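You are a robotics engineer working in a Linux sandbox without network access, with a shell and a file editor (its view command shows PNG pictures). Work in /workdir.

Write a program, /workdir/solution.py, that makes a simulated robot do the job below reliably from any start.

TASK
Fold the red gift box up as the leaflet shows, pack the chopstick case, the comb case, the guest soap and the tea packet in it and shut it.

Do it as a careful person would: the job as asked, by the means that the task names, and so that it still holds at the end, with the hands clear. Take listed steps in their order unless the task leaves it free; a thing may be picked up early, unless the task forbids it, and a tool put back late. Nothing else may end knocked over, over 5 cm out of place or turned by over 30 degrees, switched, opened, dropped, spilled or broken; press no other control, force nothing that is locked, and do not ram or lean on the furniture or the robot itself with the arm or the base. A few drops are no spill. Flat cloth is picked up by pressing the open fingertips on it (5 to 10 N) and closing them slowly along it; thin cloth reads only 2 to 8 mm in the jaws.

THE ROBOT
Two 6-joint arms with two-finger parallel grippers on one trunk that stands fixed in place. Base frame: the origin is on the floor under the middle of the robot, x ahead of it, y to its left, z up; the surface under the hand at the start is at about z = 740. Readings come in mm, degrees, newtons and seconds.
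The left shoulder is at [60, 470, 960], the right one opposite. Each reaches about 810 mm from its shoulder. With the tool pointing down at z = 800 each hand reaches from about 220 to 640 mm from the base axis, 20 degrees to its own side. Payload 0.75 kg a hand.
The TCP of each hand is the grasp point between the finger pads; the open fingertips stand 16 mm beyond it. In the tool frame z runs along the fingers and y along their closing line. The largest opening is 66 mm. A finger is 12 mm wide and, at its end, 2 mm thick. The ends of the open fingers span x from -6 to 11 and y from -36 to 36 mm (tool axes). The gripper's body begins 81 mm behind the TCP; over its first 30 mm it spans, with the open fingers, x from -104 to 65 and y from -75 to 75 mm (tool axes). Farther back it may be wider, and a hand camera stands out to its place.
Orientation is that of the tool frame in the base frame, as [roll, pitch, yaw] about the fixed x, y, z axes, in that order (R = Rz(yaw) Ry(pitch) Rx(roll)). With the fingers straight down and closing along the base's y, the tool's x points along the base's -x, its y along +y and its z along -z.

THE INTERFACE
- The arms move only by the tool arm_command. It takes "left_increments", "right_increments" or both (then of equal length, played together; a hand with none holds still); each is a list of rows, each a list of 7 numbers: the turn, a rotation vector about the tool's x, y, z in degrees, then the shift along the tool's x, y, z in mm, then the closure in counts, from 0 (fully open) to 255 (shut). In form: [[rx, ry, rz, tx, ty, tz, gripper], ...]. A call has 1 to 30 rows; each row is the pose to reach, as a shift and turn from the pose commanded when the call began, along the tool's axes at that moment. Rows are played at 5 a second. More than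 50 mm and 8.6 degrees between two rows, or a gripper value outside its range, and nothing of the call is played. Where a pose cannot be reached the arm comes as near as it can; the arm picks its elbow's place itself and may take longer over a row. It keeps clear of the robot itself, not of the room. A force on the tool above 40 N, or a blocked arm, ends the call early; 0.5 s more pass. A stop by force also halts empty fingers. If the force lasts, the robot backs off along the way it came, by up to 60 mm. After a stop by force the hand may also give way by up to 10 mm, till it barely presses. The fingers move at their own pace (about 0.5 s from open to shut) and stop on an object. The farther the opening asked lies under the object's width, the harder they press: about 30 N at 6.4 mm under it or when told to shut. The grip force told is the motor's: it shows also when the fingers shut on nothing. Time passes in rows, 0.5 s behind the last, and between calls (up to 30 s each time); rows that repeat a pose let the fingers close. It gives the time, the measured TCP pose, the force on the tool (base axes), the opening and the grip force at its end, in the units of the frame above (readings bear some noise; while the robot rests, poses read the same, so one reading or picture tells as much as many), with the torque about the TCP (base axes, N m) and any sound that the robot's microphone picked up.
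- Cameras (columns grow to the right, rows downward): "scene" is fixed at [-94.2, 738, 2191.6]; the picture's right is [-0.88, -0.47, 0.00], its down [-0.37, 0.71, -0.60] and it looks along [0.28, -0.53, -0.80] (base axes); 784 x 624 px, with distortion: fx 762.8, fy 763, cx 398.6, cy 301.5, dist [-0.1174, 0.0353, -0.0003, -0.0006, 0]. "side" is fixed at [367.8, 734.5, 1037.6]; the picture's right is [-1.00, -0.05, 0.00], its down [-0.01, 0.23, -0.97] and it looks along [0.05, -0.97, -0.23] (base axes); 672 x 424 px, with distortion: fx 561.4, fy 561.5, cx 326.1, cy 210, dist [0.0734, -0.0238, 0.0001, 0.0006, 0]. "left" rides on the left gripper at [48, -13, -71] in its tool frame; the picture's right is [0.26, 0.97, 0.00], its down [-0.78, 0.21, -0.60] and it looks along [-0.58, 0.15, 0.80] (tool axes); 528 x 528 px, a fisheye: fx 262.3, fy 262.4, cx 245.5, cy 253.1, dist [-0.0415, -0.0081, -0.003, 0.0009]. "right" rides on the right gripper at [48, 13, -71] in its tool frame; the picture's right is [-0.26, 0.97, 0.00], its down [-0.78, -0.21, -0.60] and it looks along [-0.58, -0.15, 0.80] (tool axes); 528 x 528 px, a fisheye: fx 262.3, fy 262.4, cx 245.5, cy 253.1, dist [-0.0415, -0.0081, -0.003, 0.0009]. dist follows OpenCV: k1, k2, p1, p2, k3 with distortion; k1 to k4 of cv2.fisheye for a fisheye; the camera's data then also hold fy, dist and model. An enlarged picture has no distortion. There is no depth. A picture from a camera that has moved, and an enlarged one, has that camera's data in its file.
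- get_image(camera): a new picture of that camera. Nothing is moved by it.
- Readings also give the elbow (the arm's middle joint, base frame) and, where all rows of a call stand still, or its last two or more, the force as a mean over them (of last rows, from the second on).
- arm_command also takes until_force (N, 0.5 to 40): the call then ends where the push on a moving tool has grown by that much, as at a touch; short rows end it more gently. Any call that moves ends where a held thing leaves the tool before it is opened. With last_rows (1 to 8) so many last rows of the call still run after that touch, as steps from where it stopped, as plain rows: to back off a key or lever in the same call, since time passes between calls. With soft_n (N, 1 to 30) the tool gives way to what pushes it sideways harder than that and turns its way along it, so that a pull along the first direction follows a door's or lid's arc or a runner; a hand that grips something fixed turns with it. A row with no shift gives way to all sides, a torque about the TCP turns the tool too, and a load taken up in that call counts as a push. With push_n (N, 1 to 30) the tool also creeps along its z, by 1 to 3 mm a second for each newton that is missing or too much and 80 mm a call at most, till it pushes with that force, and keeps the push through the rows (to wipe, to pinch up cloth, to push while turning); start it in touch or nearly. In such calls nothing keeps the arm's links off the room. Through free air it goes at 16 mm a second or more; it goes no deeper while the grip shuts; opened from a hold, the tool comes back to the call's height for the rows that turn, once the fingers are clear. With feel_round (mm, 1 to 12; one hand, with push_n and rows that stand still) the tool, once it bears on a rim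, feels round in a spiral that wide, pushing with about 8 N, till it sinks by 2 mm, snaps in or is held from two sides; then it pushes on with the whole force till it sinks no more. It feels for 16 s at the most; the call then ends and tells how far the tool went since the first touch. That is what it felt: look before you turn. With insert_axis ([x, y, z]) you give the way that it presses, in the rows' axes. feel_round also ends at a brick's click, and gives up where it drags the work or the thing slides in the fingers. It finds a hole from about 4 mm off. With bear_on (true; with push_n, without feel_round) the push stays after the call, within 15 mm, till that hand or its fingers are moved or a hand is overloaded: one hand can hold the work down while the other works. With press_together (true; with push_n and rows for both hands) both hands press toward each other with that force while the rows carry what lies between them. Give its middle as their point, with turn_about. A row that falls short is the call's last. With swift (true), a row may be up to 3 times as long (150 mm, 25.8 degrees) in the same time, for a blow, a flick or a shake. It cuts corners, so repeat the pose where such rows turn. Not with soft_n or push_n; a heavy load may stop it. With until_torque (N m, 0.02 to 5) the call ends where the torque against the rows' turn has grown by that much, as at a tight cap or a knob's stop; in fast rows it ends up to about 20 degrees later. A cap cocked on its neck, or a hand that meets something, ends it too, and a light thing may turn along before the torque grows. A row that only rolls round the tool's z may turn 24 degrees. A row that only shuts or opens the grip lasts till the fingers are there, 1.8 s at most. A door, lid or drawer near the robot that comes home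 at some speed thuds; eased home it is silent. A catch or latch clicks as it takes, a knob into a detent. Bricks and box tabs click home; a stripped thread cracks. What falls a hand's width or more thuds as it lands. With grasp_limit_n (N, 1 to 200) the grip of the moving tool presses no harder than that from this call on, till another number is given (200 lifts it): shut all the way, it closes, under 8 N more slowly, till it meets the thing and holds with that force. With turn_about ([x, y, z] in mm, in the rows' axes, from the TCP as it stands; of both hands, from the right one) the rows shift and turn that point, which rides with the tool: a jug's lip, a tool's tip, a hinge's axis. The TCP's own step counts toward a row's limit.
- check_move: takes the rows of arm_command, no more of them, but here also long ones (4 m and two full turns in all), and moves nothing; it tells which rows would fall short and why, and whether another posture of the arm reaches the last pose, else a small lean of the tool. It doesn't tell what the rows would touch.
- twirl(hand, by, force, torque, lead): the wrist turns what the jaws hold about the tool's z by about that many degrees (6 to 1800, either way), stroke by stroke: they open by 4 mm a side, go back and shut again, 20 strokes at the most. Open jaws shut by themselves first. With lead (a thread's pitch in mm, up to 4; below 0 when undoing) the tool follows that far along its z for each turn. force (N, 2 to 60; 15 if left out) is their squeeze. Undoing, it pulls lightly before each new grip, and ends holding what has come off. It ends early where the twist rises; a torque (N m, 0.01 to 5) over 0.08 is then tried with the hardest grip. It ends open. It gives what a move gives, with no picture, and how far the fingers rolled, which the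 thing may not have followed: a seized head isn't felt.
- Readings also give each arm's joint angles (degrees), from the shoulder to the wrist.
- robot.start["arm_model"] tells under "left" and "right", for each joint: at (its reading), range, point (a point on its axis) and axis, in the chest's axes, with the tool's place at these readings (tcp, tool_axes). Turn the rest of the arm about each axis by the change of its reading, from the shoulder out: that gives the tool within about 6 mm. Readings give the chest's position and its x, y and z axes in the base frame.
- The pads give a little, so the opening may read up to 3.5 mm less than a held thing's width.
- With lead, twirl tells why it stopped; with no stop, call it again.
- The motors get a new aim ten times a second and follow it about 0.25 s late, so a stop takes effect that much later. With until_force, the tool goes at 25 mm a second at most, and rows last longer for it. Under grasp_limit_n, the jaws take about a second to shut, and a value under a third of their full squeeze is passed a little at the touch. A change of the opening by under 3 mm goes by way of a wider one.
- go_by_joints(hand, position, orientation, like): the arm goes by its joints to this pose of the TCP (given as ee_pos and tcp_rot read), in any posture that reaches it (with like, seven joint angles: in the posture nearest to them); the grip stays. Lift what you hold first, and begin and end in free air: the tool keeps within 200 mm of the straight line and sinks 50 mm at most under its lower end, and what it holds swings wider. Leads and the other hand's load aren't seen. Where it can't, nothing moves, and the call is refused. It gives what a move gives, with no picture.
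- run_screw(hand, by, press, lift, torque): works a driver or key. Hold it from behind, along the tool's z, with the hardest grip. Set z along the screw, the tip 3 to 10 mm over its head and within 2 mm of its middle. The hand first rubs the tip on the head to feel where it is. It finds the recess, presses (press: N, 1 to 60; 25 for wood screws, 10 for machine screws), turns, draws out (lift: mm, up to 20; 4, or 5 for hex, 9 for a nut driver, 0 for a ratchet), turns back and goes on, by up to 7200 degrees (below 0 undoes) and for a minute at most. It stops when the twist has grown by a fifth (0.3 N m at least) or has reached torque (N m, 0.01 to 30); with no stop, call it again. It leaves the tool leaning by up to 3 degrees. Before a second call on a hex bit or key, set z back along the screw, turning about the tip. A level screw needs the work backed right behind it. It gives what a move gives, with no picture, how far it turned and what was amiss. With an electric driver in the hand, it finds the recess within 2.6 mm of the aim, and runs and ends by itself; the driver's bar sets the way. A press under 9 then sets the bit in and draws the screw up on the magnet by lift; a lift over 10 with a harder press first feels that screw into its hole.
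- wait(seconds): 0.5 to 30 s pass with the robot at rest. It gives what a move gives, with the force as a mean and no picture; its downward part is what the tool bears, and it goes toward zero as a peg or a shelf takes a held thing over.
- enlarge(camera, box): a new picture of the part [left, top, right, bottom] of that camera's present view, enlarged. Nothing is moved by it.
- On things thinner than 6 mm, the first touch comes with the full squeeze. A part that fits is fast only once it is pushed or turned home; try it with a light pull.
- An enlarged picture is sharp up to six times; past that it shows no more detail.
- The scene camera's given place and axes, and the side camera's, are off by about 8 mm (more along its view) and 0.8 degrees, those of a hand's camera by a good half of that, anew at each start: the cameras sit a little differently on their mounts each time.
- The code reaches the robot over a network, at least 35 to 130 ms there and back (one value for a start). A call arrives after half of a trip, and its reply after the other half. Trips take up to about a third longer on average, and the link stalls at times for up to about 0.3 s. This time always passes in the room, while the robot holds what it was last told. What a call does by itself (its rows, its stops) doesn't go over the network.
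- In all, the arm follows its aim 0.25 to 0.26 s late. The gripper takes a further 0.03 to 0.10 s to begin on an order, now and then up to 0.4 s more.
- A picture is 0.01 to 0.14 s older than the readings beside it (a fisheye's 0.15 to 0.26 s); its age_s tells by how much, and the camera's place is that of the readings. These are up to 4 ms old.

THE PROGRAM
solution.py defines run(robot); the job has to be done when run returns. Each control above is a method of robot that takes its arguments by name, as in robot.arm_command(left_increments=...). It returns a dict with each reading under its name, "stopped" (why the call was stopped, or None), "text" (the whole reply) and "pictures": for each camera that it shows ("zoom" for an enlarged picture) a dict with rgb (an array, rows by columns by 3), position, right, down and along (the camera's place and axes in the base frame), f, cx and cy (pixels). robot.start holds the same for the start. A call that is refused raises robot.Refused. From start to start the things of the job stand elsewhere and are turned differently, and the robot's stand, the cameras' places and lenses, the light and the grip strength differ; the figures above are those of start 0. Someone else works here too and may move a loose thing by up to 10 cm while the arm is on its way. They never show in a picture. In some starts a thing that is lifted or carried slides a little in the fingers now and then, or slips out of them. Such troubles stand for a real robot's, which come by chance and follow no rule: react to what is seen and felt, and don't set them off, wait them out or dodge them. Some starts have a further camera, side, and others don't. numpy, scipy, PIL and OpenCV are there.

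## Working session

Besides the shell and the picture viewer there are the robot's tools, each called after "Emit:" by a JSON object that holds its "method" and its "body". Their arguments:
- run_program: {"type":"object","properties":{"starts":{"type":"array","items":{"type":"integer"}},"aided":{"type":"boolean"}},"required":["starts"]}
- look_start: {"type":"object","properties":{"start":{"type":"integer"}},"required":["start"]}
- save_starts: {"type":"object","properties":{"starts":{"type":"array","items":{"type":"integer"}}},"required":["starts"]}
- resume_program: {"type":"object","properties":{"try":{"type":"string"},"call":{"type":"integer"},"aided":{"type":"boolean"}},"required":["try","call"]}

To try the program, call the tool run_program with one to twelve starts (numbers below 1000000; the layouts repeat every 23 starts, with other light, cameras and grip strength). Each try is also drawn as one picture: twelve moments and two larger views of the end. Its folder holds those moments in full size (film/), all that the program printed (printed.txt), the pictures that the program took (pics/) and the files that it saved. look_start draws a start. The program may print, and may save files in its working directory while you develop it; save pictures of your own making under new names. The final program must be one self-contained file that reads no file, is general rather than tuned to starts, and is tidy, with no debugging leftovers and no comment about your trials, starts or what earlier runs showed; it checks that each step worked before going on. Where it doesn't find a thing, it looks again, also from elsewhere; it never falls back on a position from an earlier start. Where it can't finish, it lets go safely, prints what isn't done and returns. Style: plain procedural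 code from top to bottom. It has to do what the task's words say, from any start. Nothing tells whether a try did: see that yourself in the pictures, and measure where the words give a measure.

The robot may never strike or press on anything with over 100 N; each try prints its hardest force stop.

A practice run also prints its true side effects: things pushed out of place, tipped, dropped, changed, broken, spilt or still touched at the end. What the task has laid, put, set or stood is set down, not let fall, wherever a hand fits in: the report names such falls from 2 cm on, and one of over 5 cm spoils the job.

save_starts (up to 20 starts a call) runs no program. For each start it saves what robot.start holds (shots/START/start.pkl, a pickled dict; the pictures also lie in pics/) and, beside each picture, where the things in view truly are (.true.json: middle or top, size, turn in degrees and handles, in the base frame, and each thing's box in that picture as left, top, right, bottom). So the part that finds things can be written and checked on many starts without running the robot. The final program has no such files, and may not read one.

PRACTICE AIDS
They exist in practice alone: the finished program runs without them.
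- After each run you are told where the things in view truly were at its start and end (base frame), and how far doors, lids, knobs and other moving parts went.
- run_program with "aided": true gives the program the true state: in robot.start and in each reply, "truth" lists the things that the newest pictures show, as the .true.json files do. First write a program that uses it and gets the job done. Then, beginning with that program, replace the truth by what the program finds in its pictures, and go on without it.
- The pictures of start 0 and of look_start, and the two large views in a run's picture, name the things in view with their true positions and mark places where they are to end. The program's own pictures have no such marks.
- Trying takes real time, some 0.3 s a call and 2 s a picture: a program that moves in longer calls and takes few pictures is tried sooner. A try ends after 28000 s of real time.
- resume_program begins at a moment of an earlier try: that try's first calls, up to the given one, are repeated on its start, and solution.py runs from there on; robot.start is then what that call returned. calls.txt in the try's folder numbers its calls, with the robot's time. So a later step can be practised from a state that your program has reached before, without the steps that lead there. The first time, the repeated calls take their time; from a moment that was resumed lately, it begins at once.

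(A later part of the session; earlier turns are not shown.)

```bash
cd /workdir; wc -l src/*.py dev/devtools.py build.py dry.py; cat build.py; cat src/a_kin.py src/b_arm.py
```

```text
  110 src/a_kin.py
  228 src/b_arm.py
   97 src/c_model.py
  220 src/d_cam.py
  135 src/e_calib.py
   91 src/f_things.py
   45 src/g_hold.py
  240 src/h_fold.py
   87 src/i_pack.py
  130 src/j_lid.py
  156 src/m_main.py
  121 dev/devtools.py
   10 build.py
   83 dry.py
 1753 total
import sys,glob
parts=[open(f).read() for f in sorted(glob.glob('/workdir/src/*.py'))]
if len(sys.argv)>1:
    parts.append(open('/workdir/dev/devtools.py').read())
    parts.append('RESUME=%r\n'%(sys.argv[2] if len(sys.argv)>2 else None))
    parts.append('SKIP=%r\n'%(sys.argv[2].split('cp_')[1][:-4] if len(sys.argv)>2 else None))
    parts.append(open(sys.argv[1]).read())
open('/workdir/solution.py','w').write(''.join(parts))
open('/workdir/dev/lib.py','w').write(''.join(l for f in sorted(glob.glob('/workdir/src/*.py')) for l in open(f) if not l.rstrip().endswith('#dev')))
compile(''.join(parts),'solution.py','exec')
import re

import numpy as np
import cv2
from scipy.ndimage import binary_erosion, map_coordinates
from scipy.optimize import least_squares
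from scipy.spatial.transform import Rotation

# ---------------------------------------------------------------- geometry

X, Y, Z = np.eye(3)
TABLE = 740.0
SIDE = {'left': 1, 'right': -1}
OTHER = {'left': 'right', 'right': 'left'}
TIP = np.array([3.1, 0.0, 16.0])
FLANGE = np.array([[0, 0, 1], [0, 1, 0], [-1, 0, 0.0]])
LINKS = np.array([[0, 0, 0], [59.55, 0, 300], [200, 0, 0], [100, 0, 0], [104.7, 0, 0], [95, 0, 0]])
LIMITS = np.array([[-175, 175], [-104, 70], [2, 178], [-175, 175], [-105, 126], [-175, 175.0]])


class Failed(Exception):
    """A step that could not be done."""


class Stopped(Failed):
    """A move that the robot ended early."""


def vec(*values):
    return np.array(values, float)


def cosd(degrees):
    return np.cos(np.radians(degrees))


def sind(degrees):
    return np.sin(np.radians(degrees))


def unit(v):
    return v / (np.linalg.norm(v) + 1e-12)


def rot(axis, degrees):
    a = np.radians(degrees)
    x, y, z = axis
    k = np.array([[0, -z, y], [z, 0, -x], [-y, x, 0.0]])
    return np.eye(3) + np.sin(a) * k + (1 - np.cos(a)) * k @ k


def turn(rotvec):
    return rot(unit(np.asarray(rotvec, float)), np.linalg.norm(rotvec))


def turn_vector(R):
    return Rotation.from_matrix(R).as_rotvec(degrees=True)


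def tool(azimuth, tilt, spin):
    """Fingers down, spun about the vertical, then the wrist leaned by tilt toward the azimuth."""
    a = np.radians(azimuth)
    return rot((-np.sin(a), np.cos(a), 0), tilt) @ rot(Z, spin) @ np.diag([-1.0, 1, -1])


def drop(R):
    """How far the lowest corner of the shut fingertips lies under their middle."""
    return 5 * abs(R[2, 0]) + 1.5 * abs(R[2, 1])


def chain(hand, q):
    """TCP place and axes, joint places and joint axes for joint angles q."""
    p, R, points, axes = vec(60, 470 * SIDE[hand], 960), np.eye(3), [], []
    for axis, angle, link in zip((Z, Y, Y, X, Y, X), q - vec(0, 0, 90, 0, 0, 0), LINKS):
        points.append(p)
        axes.append(R @ axis)
        R = R @ rot(axis, angle)
        p = p + R @ link
    return p, R @ FLANGE, np.array(points), np.array(axes)


def solve_joints(hand, p, R, near):
    """Joint angles that put the TCP at p with axes R, or None when out of reach."""
    w = p - 199.7 * R[:, 2] - vec(60, 470 * SIDE[hand], 960)
    upper, d = np.hypot(59.55, 300), np.linalg.norm(w)
    if d > upper + 299:
        return None
    bend = np.degrees(np.arctan2(300, 59.55))
    waist = np.degrees(np.arctan2(w[1], w[0]))
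    shoulder = bend - np.degrees(np.arctan2(w[2], np.hypot(w[0], w[1]))
                                 + np.arccos((upper ** 2 + d * d - 9e4) / (2 * upper * d)))
    elbow = 270 - bend - np.degrees(np.arccos((upper ** 2 + 9e4 - d * d) / (600 * upper)))
    M = (rot(Z, waist) @ rot(Y, shoulder + elbow - 90)).T @ R @ FLANGE.T
    a, b, c = np.degrees([np.arctan2(M[1, 0], -M[2, 0]), np.arccos(np.clip(M[0, 0], -1, 1)),
                          np.arctan2(M[0, 1], M[0, 2])])
    options = [vec(waist, shoulder, elbow, a, b, c),
               vec(waist, shoulder, elbow, a % 360 - 180, -b, c % 360 - 180)]
    return min(options, key=lambda q: np.abs(q - near)[3:5].sum())


def gravity_torque(hand, q):
    p, R, points, axes = chain(hand, q)
    masses = ((1, points[1] + 0.69 * (points[2] - points[1]), 0.79),
              (2, points[2] + 0.52 * (points[3] - points[2]), 0.32),
              (3, (points[3] + points[4]) / 2, 0.41), (5, p + R @ vec(-12, 0, -108), 0.81))
    torque = np.zeros(6)
    for last, centre, mass in masses:
        arm = (centre - points[:last + 1]) / 1000
        torque[:last + 1] += 9.81 * mass * (axes[:last + 1, 1] * arm[:, 0] - axes[:last + 1, 0] * arm[:, 1])
    return torque


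# ---------------------------------------------------------------- moving the arms

STATE = {}
ARM = {}
OPEN, SHUT = 0, 255
GIVE = vec(0.15, 0.16, 0.13, 0.6, 0.35, 1.0)


def counts(gap):
    """The gripper's closure for an opening in mm."""
    return int(round(255 * (1 - gap / 66)))


def begin(robot):
    STATE.update(robot=robot, reply=robot.start, clicks=0, carrying=False)
    STATE['scene error'] = np.zeros(6)
    for hand in SIDE:
        ARM[hand] = dict(offset=np.zeros(6), shift=np.zeros(3), mount=np.zeros(6), grip=OPEN,
                         band=vec(0.15, 0.82, 0.45, 0.27, 0.28, 0.3), sag=vec(0, 0.16, 0.11, 0.3, 0.3, 0),
                         heading=np.zeros(6), push=np.zeros(3), rests=[], adrift=False)
        ARM[hand]['aim'] = ARM[hand]['sent'] = read_joints(hand)


def read_joints(hand):
    reply, s = STATE['reply'], -SIDE[hand]
    coarse = np.array(reply[hand + '_joint angles'], float)[[0, 1, 3, 4, 5, 6]] * vec(s, 1, 1, s, 1, s)
    R = Rotation.from_euler('xyz', reply[hand + '_tcp_rot'], degrees=True).as_matrix()
    fine = solve_joints(hand, np.array(reply[hand + '_ee_pos'], float), R, coarse)
    return coarse if fine is None else np.clip(fine, coarse - 0.06, coarse + 0.06)


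def tip_at(hand, q):
    """True place and axes of the fingertips for the joint readings q."""
    p, R = chain(hand, q + ARM[hand]['offset'])[:2]
    return p + R @ TIP + ARM[hand]['shift'], R


def tip(hand):
    return tip_at(hand, read_joints(hand))


def aim(hand):
    return tip_at(hand, ARM[hand]['aim'])


def joints_for(hand, p, R, near=None):
    """Joint readings at which the fingertips truly have that pose; None if there are none."""
    arm = ARM[hand]
    near = vec(0, 0, 90, 0, 60, 0) if near is None else near + arm['offset']
    q = solve_joints(hand, p - R @ TIP - arm['shift'], R, near)
    if q is None:
        return None
    q = q - arm['offset']
    return q if np.all((q > LIMITS[:, 0] + 2) & (q < LIMITS[:, 1] - 1.5)) else None


def jump(hand, p, R):
    """Go by the joints, which also makes the commanded pose known."""
    q = solve_joints(hand, p, R, vec(0, 0, 90, 0, 60, 0))
    angles = Rotation.from_matrix(R).as_euler('xyz', degrees=True)
    STATE['reply'] = STATE['robot'].go_by_joints(hand=hand, position=p.tolist(), orientation=angles.tolist(),
                                                 like=STATE['reply'][hand + '_joint angles'])
    ARM[hand].update(sent=q, aim=read_joints(hand), heading=np.zeros(6), adrift=False)


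def regain(hand):
    """In free air, make the commanded pose known again if a stop has changed it."""
    if ARM[hand]['adrift']:
        jump(hand, *chain(hand, ARM[hand]['sent'])[:2])


def plan(hand, poses, speed, count=None):
    """Joint rows along straight pieces through the poses (place, axes), at speed mm/s."""
    q = ARM[hand]['aim']
    p, R = tip_at(hand, q)
    knots, times = [(p, R)], [0.0]
    for p1, R1 in poses:
        R1 = R if R1 is None else R1
        seconds = max(np.linalg.norm(p1 - p) / min(speed, 150),
                      np.linalg.norm(turn_vector(R1 @ R.T)) / min(30, 0.6 * speed))
        p, R = np.asarray(p1, float), R1
        knots.append((p, R))
        times.append(times[-1] + seconds + 1e-6)
    rows = []
    for t in np.linspace(0, times[-1], (count or int(np.ceil(times[-1] * 5))) + 1)[1:]:
        k = min(np.searchsorted(times, t) - 1, len(times) - 2)
        (p0, R0), (p1, R1) = knots[k], knots[k + 1]
        s = (t - times[k]) / (times[k + 1] - times[k])
        q = joints_for(hand, p0 + s * (p1 - p0), turn(s * turn_vector(R1 @ R0.T)) @ R0, q)
        if q is None:
            raise Failed('the %s hand cannot reach %s' % (hand, np.round(p1)))
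        rows.append(q)
    return rows


def split_long_rows(commands):
    result = {hand: [] for hand in commands}
    last = {hand: np.r_[ARM[hand]['sent'], rows[0][6]] for hand, rows in commands.items()}
    for row in zip(*commands.values()):
        pieces = 1
        for hand, q in zip(commands, row):
            (p0, R0), (p1, R1) = chain(hand, last[hand][:6])[:2], chain(hand, q[:6])[:2]
            size = max(np.linalg.norm(p1 - p0) / 46, np.linalg.norm(turn_vector(R1 @ R0.T)) / 8)
            pieces = max(pieces, int(np.ceil(size)))
        for hand, q in zip(commands, row):
            result[hand].extend(np.linspace(last[hand], q, pieces + 1)[1:])
            last[hand] = q
    return result


def closures(start, end, count):
    """Closures for count rows, in even steps that are large enough for the fingers to take directly."""
    steps = int(np.clip(abs(end - start) // 13, 1, count))
    return start + (end - start) * np.ceil(np.linspace(0, steps, count + 1)[1:] - 1e-6) / steps


def play(rows, grips=None, pushes=None, gradual=False, **options):
    """Play joint rows {hand: rows}, each joint led by its friction and held up against its sag."""
    count = max(len(r) for r in rows.values())
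    commands = {}
    for hand, qs in rows.items():
        arm, commands[hand] = ARM[hand], []
        grip = (grips or {}).get(hand, arm['grip'])
        jaws, arm['grip'] = closures(arm['grip'] if gradual else grip, grip, count), grip
        forces = np.linspace(arm['push'], (pushes or {}).get(hand, arm['push']), count + 1)[1:]
        for q, arm['push'], jaw in zip(list(qs) + [qs[-1]] * (count - len(qs)), forces, jaws):
            p, R, points, axes = chain(hand, q)
            load = np.cross(axes, p + R @ TIP - points) @ arm['push'] / 1000
            arm['heading'] = np.clip(arm['heading'] + (q - arm['aim']) / 0.04, -1, 1)
            arm['aim'] = q
            lead = arm['heading'] * arm['band'] - arm['sag'] * gravity_torque(hand, q) + GIVE * load
            commands[hand].append(np.r_[q + lead, jaw])
    send(commands, **options)


def send(commands, **options):
    """Send rows of joint angles and closures {hand: rows} as the robot's increments."""
    commands = split_long_rows(commands)
    for first in range(0, len(next(iter(commands.values()))), 30):
        increments = {}
        for hand, rows in commands.items():
            p0, R0 = chain(hand, ARM[hand]['sent'])[:2]
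            increments[hand + '_increments'] = []
            for row in rows[first:first + 30]:
                p, R = chain(hand, row[:6])[:2]
                increments[hand + '_increments'].append(
                    [*turn_vector(R0.T @ R).tolist(), *(R0.T @ (p - p0)).tolist(), int(round(row[6]))])
                ARM[hand]['sent'] = row[:6]
        reply = STATE['reply'] = STATE['robot'].arm_command(**increments, **options)
        STATE['clicks'] += sum(line.count('click') for line in reply['text'].splitlines() if 'heard' in line)
        if reply['stopped']:
            go_on(commands, first, reply['stopped'])
            return


def go_on(commands, first, reason):
    """A stop resets both hands' commands. Card slipping from the jaws is no reason not to play the remaining rows."""
    wanted = {hand: np.r_[ARM[hand]['sent'], ARM[hand]['grip']] for hand in SIDE}
    for hand in SIDE:
        q = read_joints(hand)
        ARM[hand].update(sent=q - ARM[hand]['sag'] * gravity_torque(hand, q), adrift=True)
    row = re.search(r'row (\d+)', reason)
    if 'left the tool' not in reason or not row or STATE['carrying']:
        for hand in SIDE:
            ARM[hand].update(aim=read_joints(hand), heading=np.zeros(6), push=np.zeros(3))
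        raise Stopped(reason)
    rest_of = {hand: rows[min(first + int(row[1]), len(rows) - 1):] for hand, rows in commands.items()}
    count = len(next(iter(rest_of.values())))
    send({hand: rest_of.get(hand, [wanted[hand]] * count) for hand in SIDE})


def move(hand, poses, speed=120, grip=None, push=None, gradual=False):
    play({hand: plan(hand, poses, speed)}, None if grip is None else {hand: grip},
         None if push is None else {hand: push}, gradual)


def swing(hand, poses, grip=None):
    """Go through the poses with all joints turning evenly, which suits large turns of the wrist in free air."""
    rows = [ARM[hand]['aim']]
    for p, R in poses:
        q = joints_for(hand, p, R)
        if q is None:
            raise Failed('the %s hand cannot reach %s' % (hand, np.round(p)))
        count = max(np.abs(q - rows[-1]).max() / 7.5, np.linalg.norm(p - tip_at(hand, rows[-1])[0]) / 30)
        rows.extend(np.linspace(rows[-1], q, int(count) + 2)[1:])
    play({hand: rows[1:]}, None if grip is None else {hand: grip})


def move_both(paths, speed=120, grips=None):
    play({hand: plan(hand, poses, speed) for hand, poses in paths.items()}, grips)


def move_together(paths, speed):
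    """Both hands set out and arrive at the same time."""
    count = max(len(plan(hand, poses, speed)) for hand, poses in paths.items())
    play({hand: plan(hand, poses, speed, count) for hand, poses in paths.items()})


def set_grip(hand, grip, **options):
    play({hand: [ARM[hand]['aim']] * 2}, {hand: grip}, **options)


def push(hand, force):
    """Lean on what the hand touches with this force, without going anywhere."""
    play({hand: [ARM[hand]['aim']] * 3}, None, {hand: force})


def withdraw(hand, distance, speed=120, grip=None):
    """Draw the hand back along its fingers."""
    p, R = aim(hand)
    move(hand, [(p - distance * R[:, 2], R)], speed, grip, np.zeros(3))


def note_rest(hand):
    """Learn the joints' friction and sag from where the arm has come to rest in free air."""
    arm, q = ARM[hand], read_joints(hand)
    arm['rests'].append((arm['sent'] - q, arm['heading'].copy(), gravity_torque(hand, q)))
    lag, heading, torque = (np.array(v) for v in zip(*arm['rests']))
    for j in (0, 1, 2, 4):
        A = np.vstack([np.stack([heading[:, j], -torque[:, j]], 1), [[0.7, 0], [0, 2.0]]])
        b = np.r_[lag[:, j], 0.7 * arm['band'][j], 2.0 * arm['sag'][j]]
        arm['band'][j], arm['sag'][j] = np.linalg.lstsq(A, b, rcond=None)[0]


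def rest(seconds=0.5):
    STATE['reply'] = STATE['robot'].wait(seconds=seconds)
```

```bash
cd /workdir; cat src/c_model.py src/d_cam.py
```

```text
# ---------------------------------------------------------------- the box's shape
# Box axes: u from the front wall toward the lid, v to the left, w up; mm on the flat blank.

CARD = 1.5


def mirrored(half):
    return half + [(u, -v) for u, v in half[::-1]]


def make_panels():
    """name: (parent, a point on the crease, the crease's axis, outline)"""
    ear = [(58, 98.5), (58, 145.8), (62.3, 150), (95.1, 150), (109.1, 125), (111.1, 98.5)]
    wing = [(114.9, 92.7), (116.4, 100.7), (119.7, 108), (126.2, 116.5), (134.7, 124.5), (146.7, 132),
            (161.2, 141.1), (200.3, 141.1), (217.8, 92.7)]
    inner = [(-50.6, 217.8), (-40.5, 217.8), (-39.5, 219.8), (-19.5, 219.8), (-18.5, 217.8)]
    panels = {
        'base': (None, (0, 0), X, mirrored([(-56, 100.5), (56, 100.5)])),
        'front': ('base', (-56, 0), Y,
                  mirrored([(-102, 0.01), (-103.5, 5.5), (-107, 9.5), (-112.6, 11), (-112.6, 98.5), (-56, 98.5)])),
        'back': ('base', (56, 0), -Y, mirrored([(56, 98.5), (113, 98.5)])),
        'lid': ('back', (113, 0), -Y, mirrored([(113, 92.7), (222, 92.7)])),
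        'tuck': ('lid', (222, 0), -Y,
                 mirrored([(222, 88.1), (251.5, 88.1), (260, 86.4), (267, 81.7), (271.8, 74.5), (273.5, 66.1)]))}
    for side, s in SIDE.items():
        for name, parent, crease, outline in (
                ('front ear', 'front', 98.5, [(-u, v) for u, v in ear]),
                ('back ear', 'back', 98.5, ear),
                ('wing', 'lid', 92.7, wing),
                ('outer', 'base', 100.5, [(-56.5, 100.5), (-56.5, 157.7), (56.5, 157.7), (56.5, 100.5)]),
                ('top', side + ' outer', 157.7, [(-53.6, 157.7), (-53.4, 162.5), (53.4, 162.5), (53.6, 157.7)]),
                ('inner', side + ' top', 162.5, [(-53.4, 162.5), *inner, *[(-u, v) for u, v in inner[::-1]], (53.4, 162.5)])):
            panels[side + ' ' + name] = (parent, (0, crease * s), X * s, [(u, v * s) for u, v in outline])
    return panels


def sample_rims(step=4.0):
    """Points along all the panels' outlines: panel number, point, outward direction, and the corner before it."""
    rows = []
    for number, panel in enumerate(PANELS.values()):
        a = np.array(panel[3], float)
        b = np.roll(a, -1, 0)
        sense = np.sign((a[:, 0] * b[:, 1] - a[:, 1] * b[:, 0]).sum())
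        for p, q in zip(a, b):
            n, d = max(1, round(np.linalg.norm(q - p) / step)), unit(q - p)
            rows += [(number, [*(p + (q - p) * (k + 0.5) / n), 0], [sense * d[1], -sense * d[0], 0],
                      [*(p + (q - p) * k / n), 0]) for k in range(n)]
    return [np.array(column) for column in zip(*rows)]


def hangs_on(name, crease):
    return name is not None and (name == crease or hangs_on(PANELS[name][0], crease))


PANELS = make_panels()
CREASES = list(PANELS)[1:]
RIM_PANEL, RIM_POINT, RIM_OUT, RIM_CORNER = sample_rims()
RIM_TURNS = np.array([[hangs_on(name, crease) for crease in CREASES] for name in PANELS])[RIM_PANEL]
BOX = dict.fromkeys(['x', 'y', 'yaw', *CREASES], 0.0)


def frames(box):
    """For each panel the turn and shift that carry its flat coordinates into the room."""
    result = {'base': (rot(Z, box['yaw']), vec(box['x'], box['y'], TABLE + CARD / 2))}
    for name, (parent, point, axis, _) in PANELS.items():
        if parent:
            (R, t), Q, p = result[parent], rot(axis, box[name]), vec(*point, 0)
            result[name] = (R @ Q, t + R @ (p - Q @ p))
    return result


def at(u, v, w):
    """The room's point at box coordinates u, v and height w over the table."""
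    return vec(BOX['x'], BOX['y'], TABLE) + rot(Z, BOX['yaw']) @ vec(u, v, w)


def in_box(p):
    return rot(Z, -BOX['yaw']) @ (p - vec(BOX['x'], BOX['y'], TABLE))


def lean(azimuth, tilt, spin):
    """tool(), with the directions counted from the box's u."""
    return tool(azimuth + BOX['yaw'], tilt, spin + BOX['yaw'])


def on_panel(name, u, v, w, angle=None):
    """The room's point at a panel's flat coordinates, with its crease at that angle."""
    R, t = frames(BOX if angle is None else dict(BOX, **{name: angle}))[name]
    return R @ vec(u, v, w) + t


def on_wall(end, angle, r, v, off):
    """The point r up the back (end 1) or front wall (end -1) at that angle, off its outer face."""
    c, s = np.cos(np.radians(angle)), np.sin(np.radians(angle))
    return at(end * (56 + r * c + off * s), v, CARD / 2 + r * s - off * c)


# ---------------------------------------------------------------- cameras

FIXED = np.full(6, 1e-3)
CELL = 3
GRID = np.stack(np.meshgrid(np.arange(200.0, 780, CELL), np.arange(-680.0, 460, CELL), TABLE, indexing='ij'), -1)[:, :, 0]


def camera_pose(picture):
    u, _, vt = np.linalg.svd(np.stack([picture['right'], picture['down'], picture['along']], 1))
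    return u @ vt, np.array(picture['position'], float)


def project(picture, points, pose=None):
    R, t = pose or picture['pose']
    c = (np.asarray(points, float) - t) @ R
    x, y, z = c[..., 0], c[..., 1], c[..., 2]
    k = picture.get('dist')
    if picture.get('model') == 'fisheye':
        r = np.hypot(x, y) + 1e-9
        angle = np.arctan2(r, z)
        a2 = np.minimum(angle, 1.5) ** 2
        s = angle * (1 + a2 * (k[0] + a2 * (k[1] + a2 * (k[2] + a2 * k[3])))) / r
        a, b = x * s, y * s
    else:
        a, b = x / np.maximum(z, 1e-3), y / np.maximum(z, 1e-3)
        if picture.get('model') == 'radial':
            r2 = np.minimum(a * a + b * b, 1.5)
            s = 1 + r2 * (k[0] + r2 * (k[1] + r2 * k[4]))
            a, b = (a * s + 2 * k[2] * a * b + k[3] * (r2 + 2 * a * a),
                    b * s + k[2] * (r2 + 2 * b * b) + 2 * k[3] * a * b)
    return np.stack([picture['f'] * a + picture['cx'], picture.get('fy', picture['f']) * b + picture['cy']], -1)


def hand_camera(hand, q):
    """True pose of a hand's camera at the joint readings q."""
    s, mount = SIDE[hand], ARM[hand]['mount']
    p, R = tip_at(hand, q)
    axes = np.array([[0.2559 * s, -0.7757, -0.5769], [0.9667, 0.2054 * s, 0.1525 * s], [0, -0.5968, 0.8024]])
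    return R @ turn(mount[3:]) @ axes, p + R @ (vec(48, -13 * s, -70.5) + mount[:3] - TIP)


def take(camera):
    picture = STATE['robot'].get_image(camera=camera)['pictures'][camera]
    return with_pose(picture, camera)


def with_pose(picture, camera):
    """Add the camera's true pose to a picture, as far as it is known."""
    picture['camera'] = camera
    if camera in SIDE:
        picture['joints'] = read_joints(camera)
        picture['pose'] = hand_camera(camera, picture['joints'])
    else:
        picture['pose'] = corrected(camera_pose(picture), STATE['scene error'])
    return picture


def corrected(pose, error):
    return turn(error[3:]) @ pose[0], pose[1] + error[:3]


def zoom(centre, half):
    """An enlarged picture of the scene camera, reaching half mm to each side of a point."""
    scene = with_pose(dict(STATE['robot'].start['pictures']['scene']), 'scene')
    size = vec(*scene['rgb'].shape[1::-1])
    reach = np.minimum(size * half * scene['f'] / np.linalg.norm(centre - scene['pose'][1]) / size[1], size / 2)
    middle = np.clip(project(scene, centre), reach, size - reach)
    box = np.r_[middle - reach, middle + reach].astype(int).tolist()
    return with_pose(STATE['robot'].enlarge(camera='scene', box=box)['pictures']['zoom'], 'scene')


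def card_maps(picture):
    """How red each pixel is, and its green value, in which card and table differ most."""
    if 'red' not in picture:
        f = cv2.GaussianBlur(picture['rgb'].astype(np.float32), (0, 0), 0.6) + 2
        picture['red'], picture['green'] = (f[..., 0] - np.maximum(f[..., 1], f[..., 2])) / f[..., 0], f[..., 1]
    return picture['red'], picture['green']


def find_edges(picture, pixels, normals, reach):
    """Offset along each normal to the nearest step from card to something bright, and whether there is one."""
    red, green = card_maps(picture)
    s = np.arange(-reach - 3, reach + 3.01, 0.5)
    c = pixels[:, None, :] + s[None, :, None] * normals[:, None, :]
    r, g = (map_coordinates(m, [c[..., 1], c[..., 0]], order=1) for m in (red, green))
    middle, g0, g1 = (g[:, :-12] + g[:, 12:]) / 2, g[:, 6:-6], g[:, 7:-5]
    step = (r[:, :-12] > 0.42) & (r[:, 12:] < 0.25) & (g[:, 12:] > 1.6 * g[:, :-12]) & (g0 <= middle) & (g1 > middle)
    offsets = s[6:-6] + 0.5 * (middle - g0) / np.maximum(g1 - g0, 1e-3)
    best = np.arange(len(pixels)), np.argmin(np.where(step, np.abs(offsets), 1e9), 1)
    return offsets[best], step[best]


def card_evidence(picture):
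    """1 where card shows, -1 where something bright shows, 0 where dark things may hide either."""
    if 'evidence' not in picture:
        red, green = card_maps(picture)
        evidence = (red > 0.38).astype(np.float32) - ((red < 0.25) & (green > 0.5 * np.percentile(green, 90)))
        picture['evidence'] = cv2.blur(evidence, (3, 3))
    return picture['evidence']


def rim_frames(box):
    R, t = (np.array(column) for column in zip(*frames(box).values()))
    return R[RIM_PANEL], t[RIM_PANEL]


def silhouette(picture, corners, pose, scale):
    """The mask of the box in a picture of that scale."""
    mask = np.zeros(np.ceil(scale * vec(*picture['rgb'].shape[:2])).astype(int), np.uint8)
    pixels = np.int32(np.clip(project(picture, corners, pose) * scale, -2000, 2000) * 16)
    for ring in np.split(pixels, np.flatnonzero(np.diff(RIM_PANEL)) + 1):
        cv2.fillPoly(mask, [ring], 1, shift=4)
    return mask


def unpack(pictures, x):
    """A state is the box's values followed by six errors for each picture's camera."""
    return dict(zip(BOX, x)), [corrected(p['pose'], e) for p, e in zip(pictures, x[len(BOX):].reshape(-1, 6))]


def covered(pictures, x):
    """The area of card, less that of bright things, that the box covers in this state; mm2 across the views."""
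    box, poses = unpack(pictures, x)
    R, t = rim_frames(box)
    corners, total = np.einsum('nij,nj->ni', R, RIM_CORNER) + t, 0
    for picture, pose in zip(pictures, poses):
        mask = silhouette(picture, corners, pose, 0.5)
        pixel = 2 * np.linalg.norm(picture['pose'][1] - at(0, 0, 0)) / picture['f']
        total += pixel ** 2 * cv2.mean(card_evidence(picture)[::2, ::2], mask)[0] * cv2.countNonZero(mask)
    return total


def search(pictures, x0, spread):
    """Vary the state's uncertain values one by one till the box covers the card best."""
    def score(x):
        return covered(pictures, x) - 40 * np.log1p(((x - x0) / spread) ** 2).sum()

    x, best = x0, score(x0)
    for size, trials in ((1, (-3, -2, -1, 1, 2, 3)), (0.5, (-1, 1)), (0.25, (-1, 1)), (0.12, (-1, 1))):
        for _ in range(4):
            before = best
            for i in np.flatnonzero(size * spread >= np.where(spread > 3, 1, 99)):
                options = [x + k * size * spread[i] * np.eye(len(x))[i] for k in trials]
                value, option = max(((score(option), option) for option in options), key=lambda pair: pair[0])
                if value > best:
                    x, best = option, value
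            if best < before + 30:
                break
    return x


def edge_equations(picture, box, pose, reach):
    """How far the box's silhouette lies from the card's edges, and how that changes with the box and the camera."""
    R, t = rim_frames(box)
    points, outward, corners = (np.einsum('nij,nj->ni', R, a) for a in (RIM_POINT, RIM_OUT, RIM_CORNER))
    points, face = points + t, R[:, :, 2]
    pixels = project(picture, points, pose)
    slope = np.stack([project(picture, points + e, pose) - pixels for e in np.eye(3)], 2)
    along = np.einsum('nij,nj->ni', slope, np.cross(face, outward))
    normals = np.stack([along[:, 1], -along[:, 0]], 1) / (np.linalg.norm(along, axis=1)[:, None] + 1e-9)
    normals *= np.sign(np.einsum('ni,nij,nj->n', normals, slope, outward))[:, None]
    g = np.einsum('ni,nij->nj', normals, slope)
    pixels = pixels + CARD / 2 * np.abs((g * face).sum(1))[:, None] * normals
    mask, beyond = silhouette(picture, corners + t, pose, 1), pixels + 3.5 * normals
    free = np.flatnonzero(map_coordinates(mask, beyond.T[::-1], order=0, cval=1) == 0)
    offsets, found = find_edges(picture, pixels[free], normals[free], reach)
    use = free[found]
    g, points, placed = g[use], points[use], frames(box)

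    def turning(axis, point):
        return np.radians(np.cross(points - point, g) @ axis)

    creases = np.stack([turning(placed[n][0] @ PANELS[n][2], placed[n][0] @ vec(*PANELS[n][1], 0) + placed[n][1])
                        for n in CREASES], 1) * RIM_TURNS[use]
    return (offsets[found], np.c_[g[:, :2], turning(Z, placed['base'][1]), creases],
            -np.c_[g, turning(np.eye(3), pose[1])])


def match(pictures, box_spread, camera_spreads):
    """Fit the box and the cameras to the pictures: the state, its covariance, and which edge points agree."""
    x0 = np.r_[list(BOX.values()), np.zeros(6 * len(pictures))]
    spread = np.concatenate([[box_spread.get(name, 1e-3) for name in BOX], *camera_spreads])
    x = search(pictures, x0, spread)
    for reach in (14, 10, 7, 5, 4, 3, 3):
        (box, poses), rows = unpack(pictures, x), []
        for k, (picture, pose) in enumerate(zip(pictures, poses)):
            d, by_box, by_camera = edge_equations(picture, box, pose, reach)
            rows.append(np.c_[d, by_box, np.kron(np.eye(len(pictures))[k], by_camera)])
        rows, dx = np.vstack(rows), np.zeros(len(x))
        d, J = rows[:, 0], rows[:, 1:]
        for width in 0.15 * reach * vec(3, 2, 1, 1, 1):
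            w = 1 / (1 + ((d - J @ dx) / width) ** 2) / (width + 0.3) ** 2
            prior = 1 / (spread ** 2 + (x + dx - x0) ** 2 / 4)
            weight = J.T @ (J * w[:, None]) + np.diag(prior)
            dx = np.linalg.solve(weight, J.T @ (w * d) - prior * (x - x0))
        x = x + dx
    return x, np.linalg.inv(weight), np.abs(d - J @ dx) < 1


def top_view(picture, values, height):
    """A picture's values as they fall on the level plane at that height over the table; 0 outside the picture."""
    pixels = project(picture, GRID + height * Z).astype(np.float32)
    return cv2.remap(values.astype(np.float32), pixels[..., 0], pixels[..., 1], cv2.INTER_LINEAR)


def best_place(evidence, shapes, yaws, allowed=1):
    """Where weighted outlines [(weight, points)] lie best on a top view's evidence: (score per area, x, y, yaw)."""
    half = int(max(np.linalg.norm(points, axis=1).max() for _, points in shapes) / CELL) + 1
    places = []
    for yaw in yaws:
        template = np.zeros((2 * half + 1,) * 2, np.float32)
        for weight, points in shapes:
            cells = np.array(points) @ rot(Z, yaw)[:2, :2].T / CELL + half
            cv2.fillPoly(template, [np.int32(16 * cells[:, ::-1])], weight, shift=4)
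        score = allowed * cv2.filter2D(evidence, -1, template / np.abs(template).sum(), borderType=cv2.BORDER_CONSTANT)
        cell = np.unravel_index(np.argmax(score), score.shape)
        places.append((score[cell], *GRID[cell][:2], yaw))
    return max(places)
```

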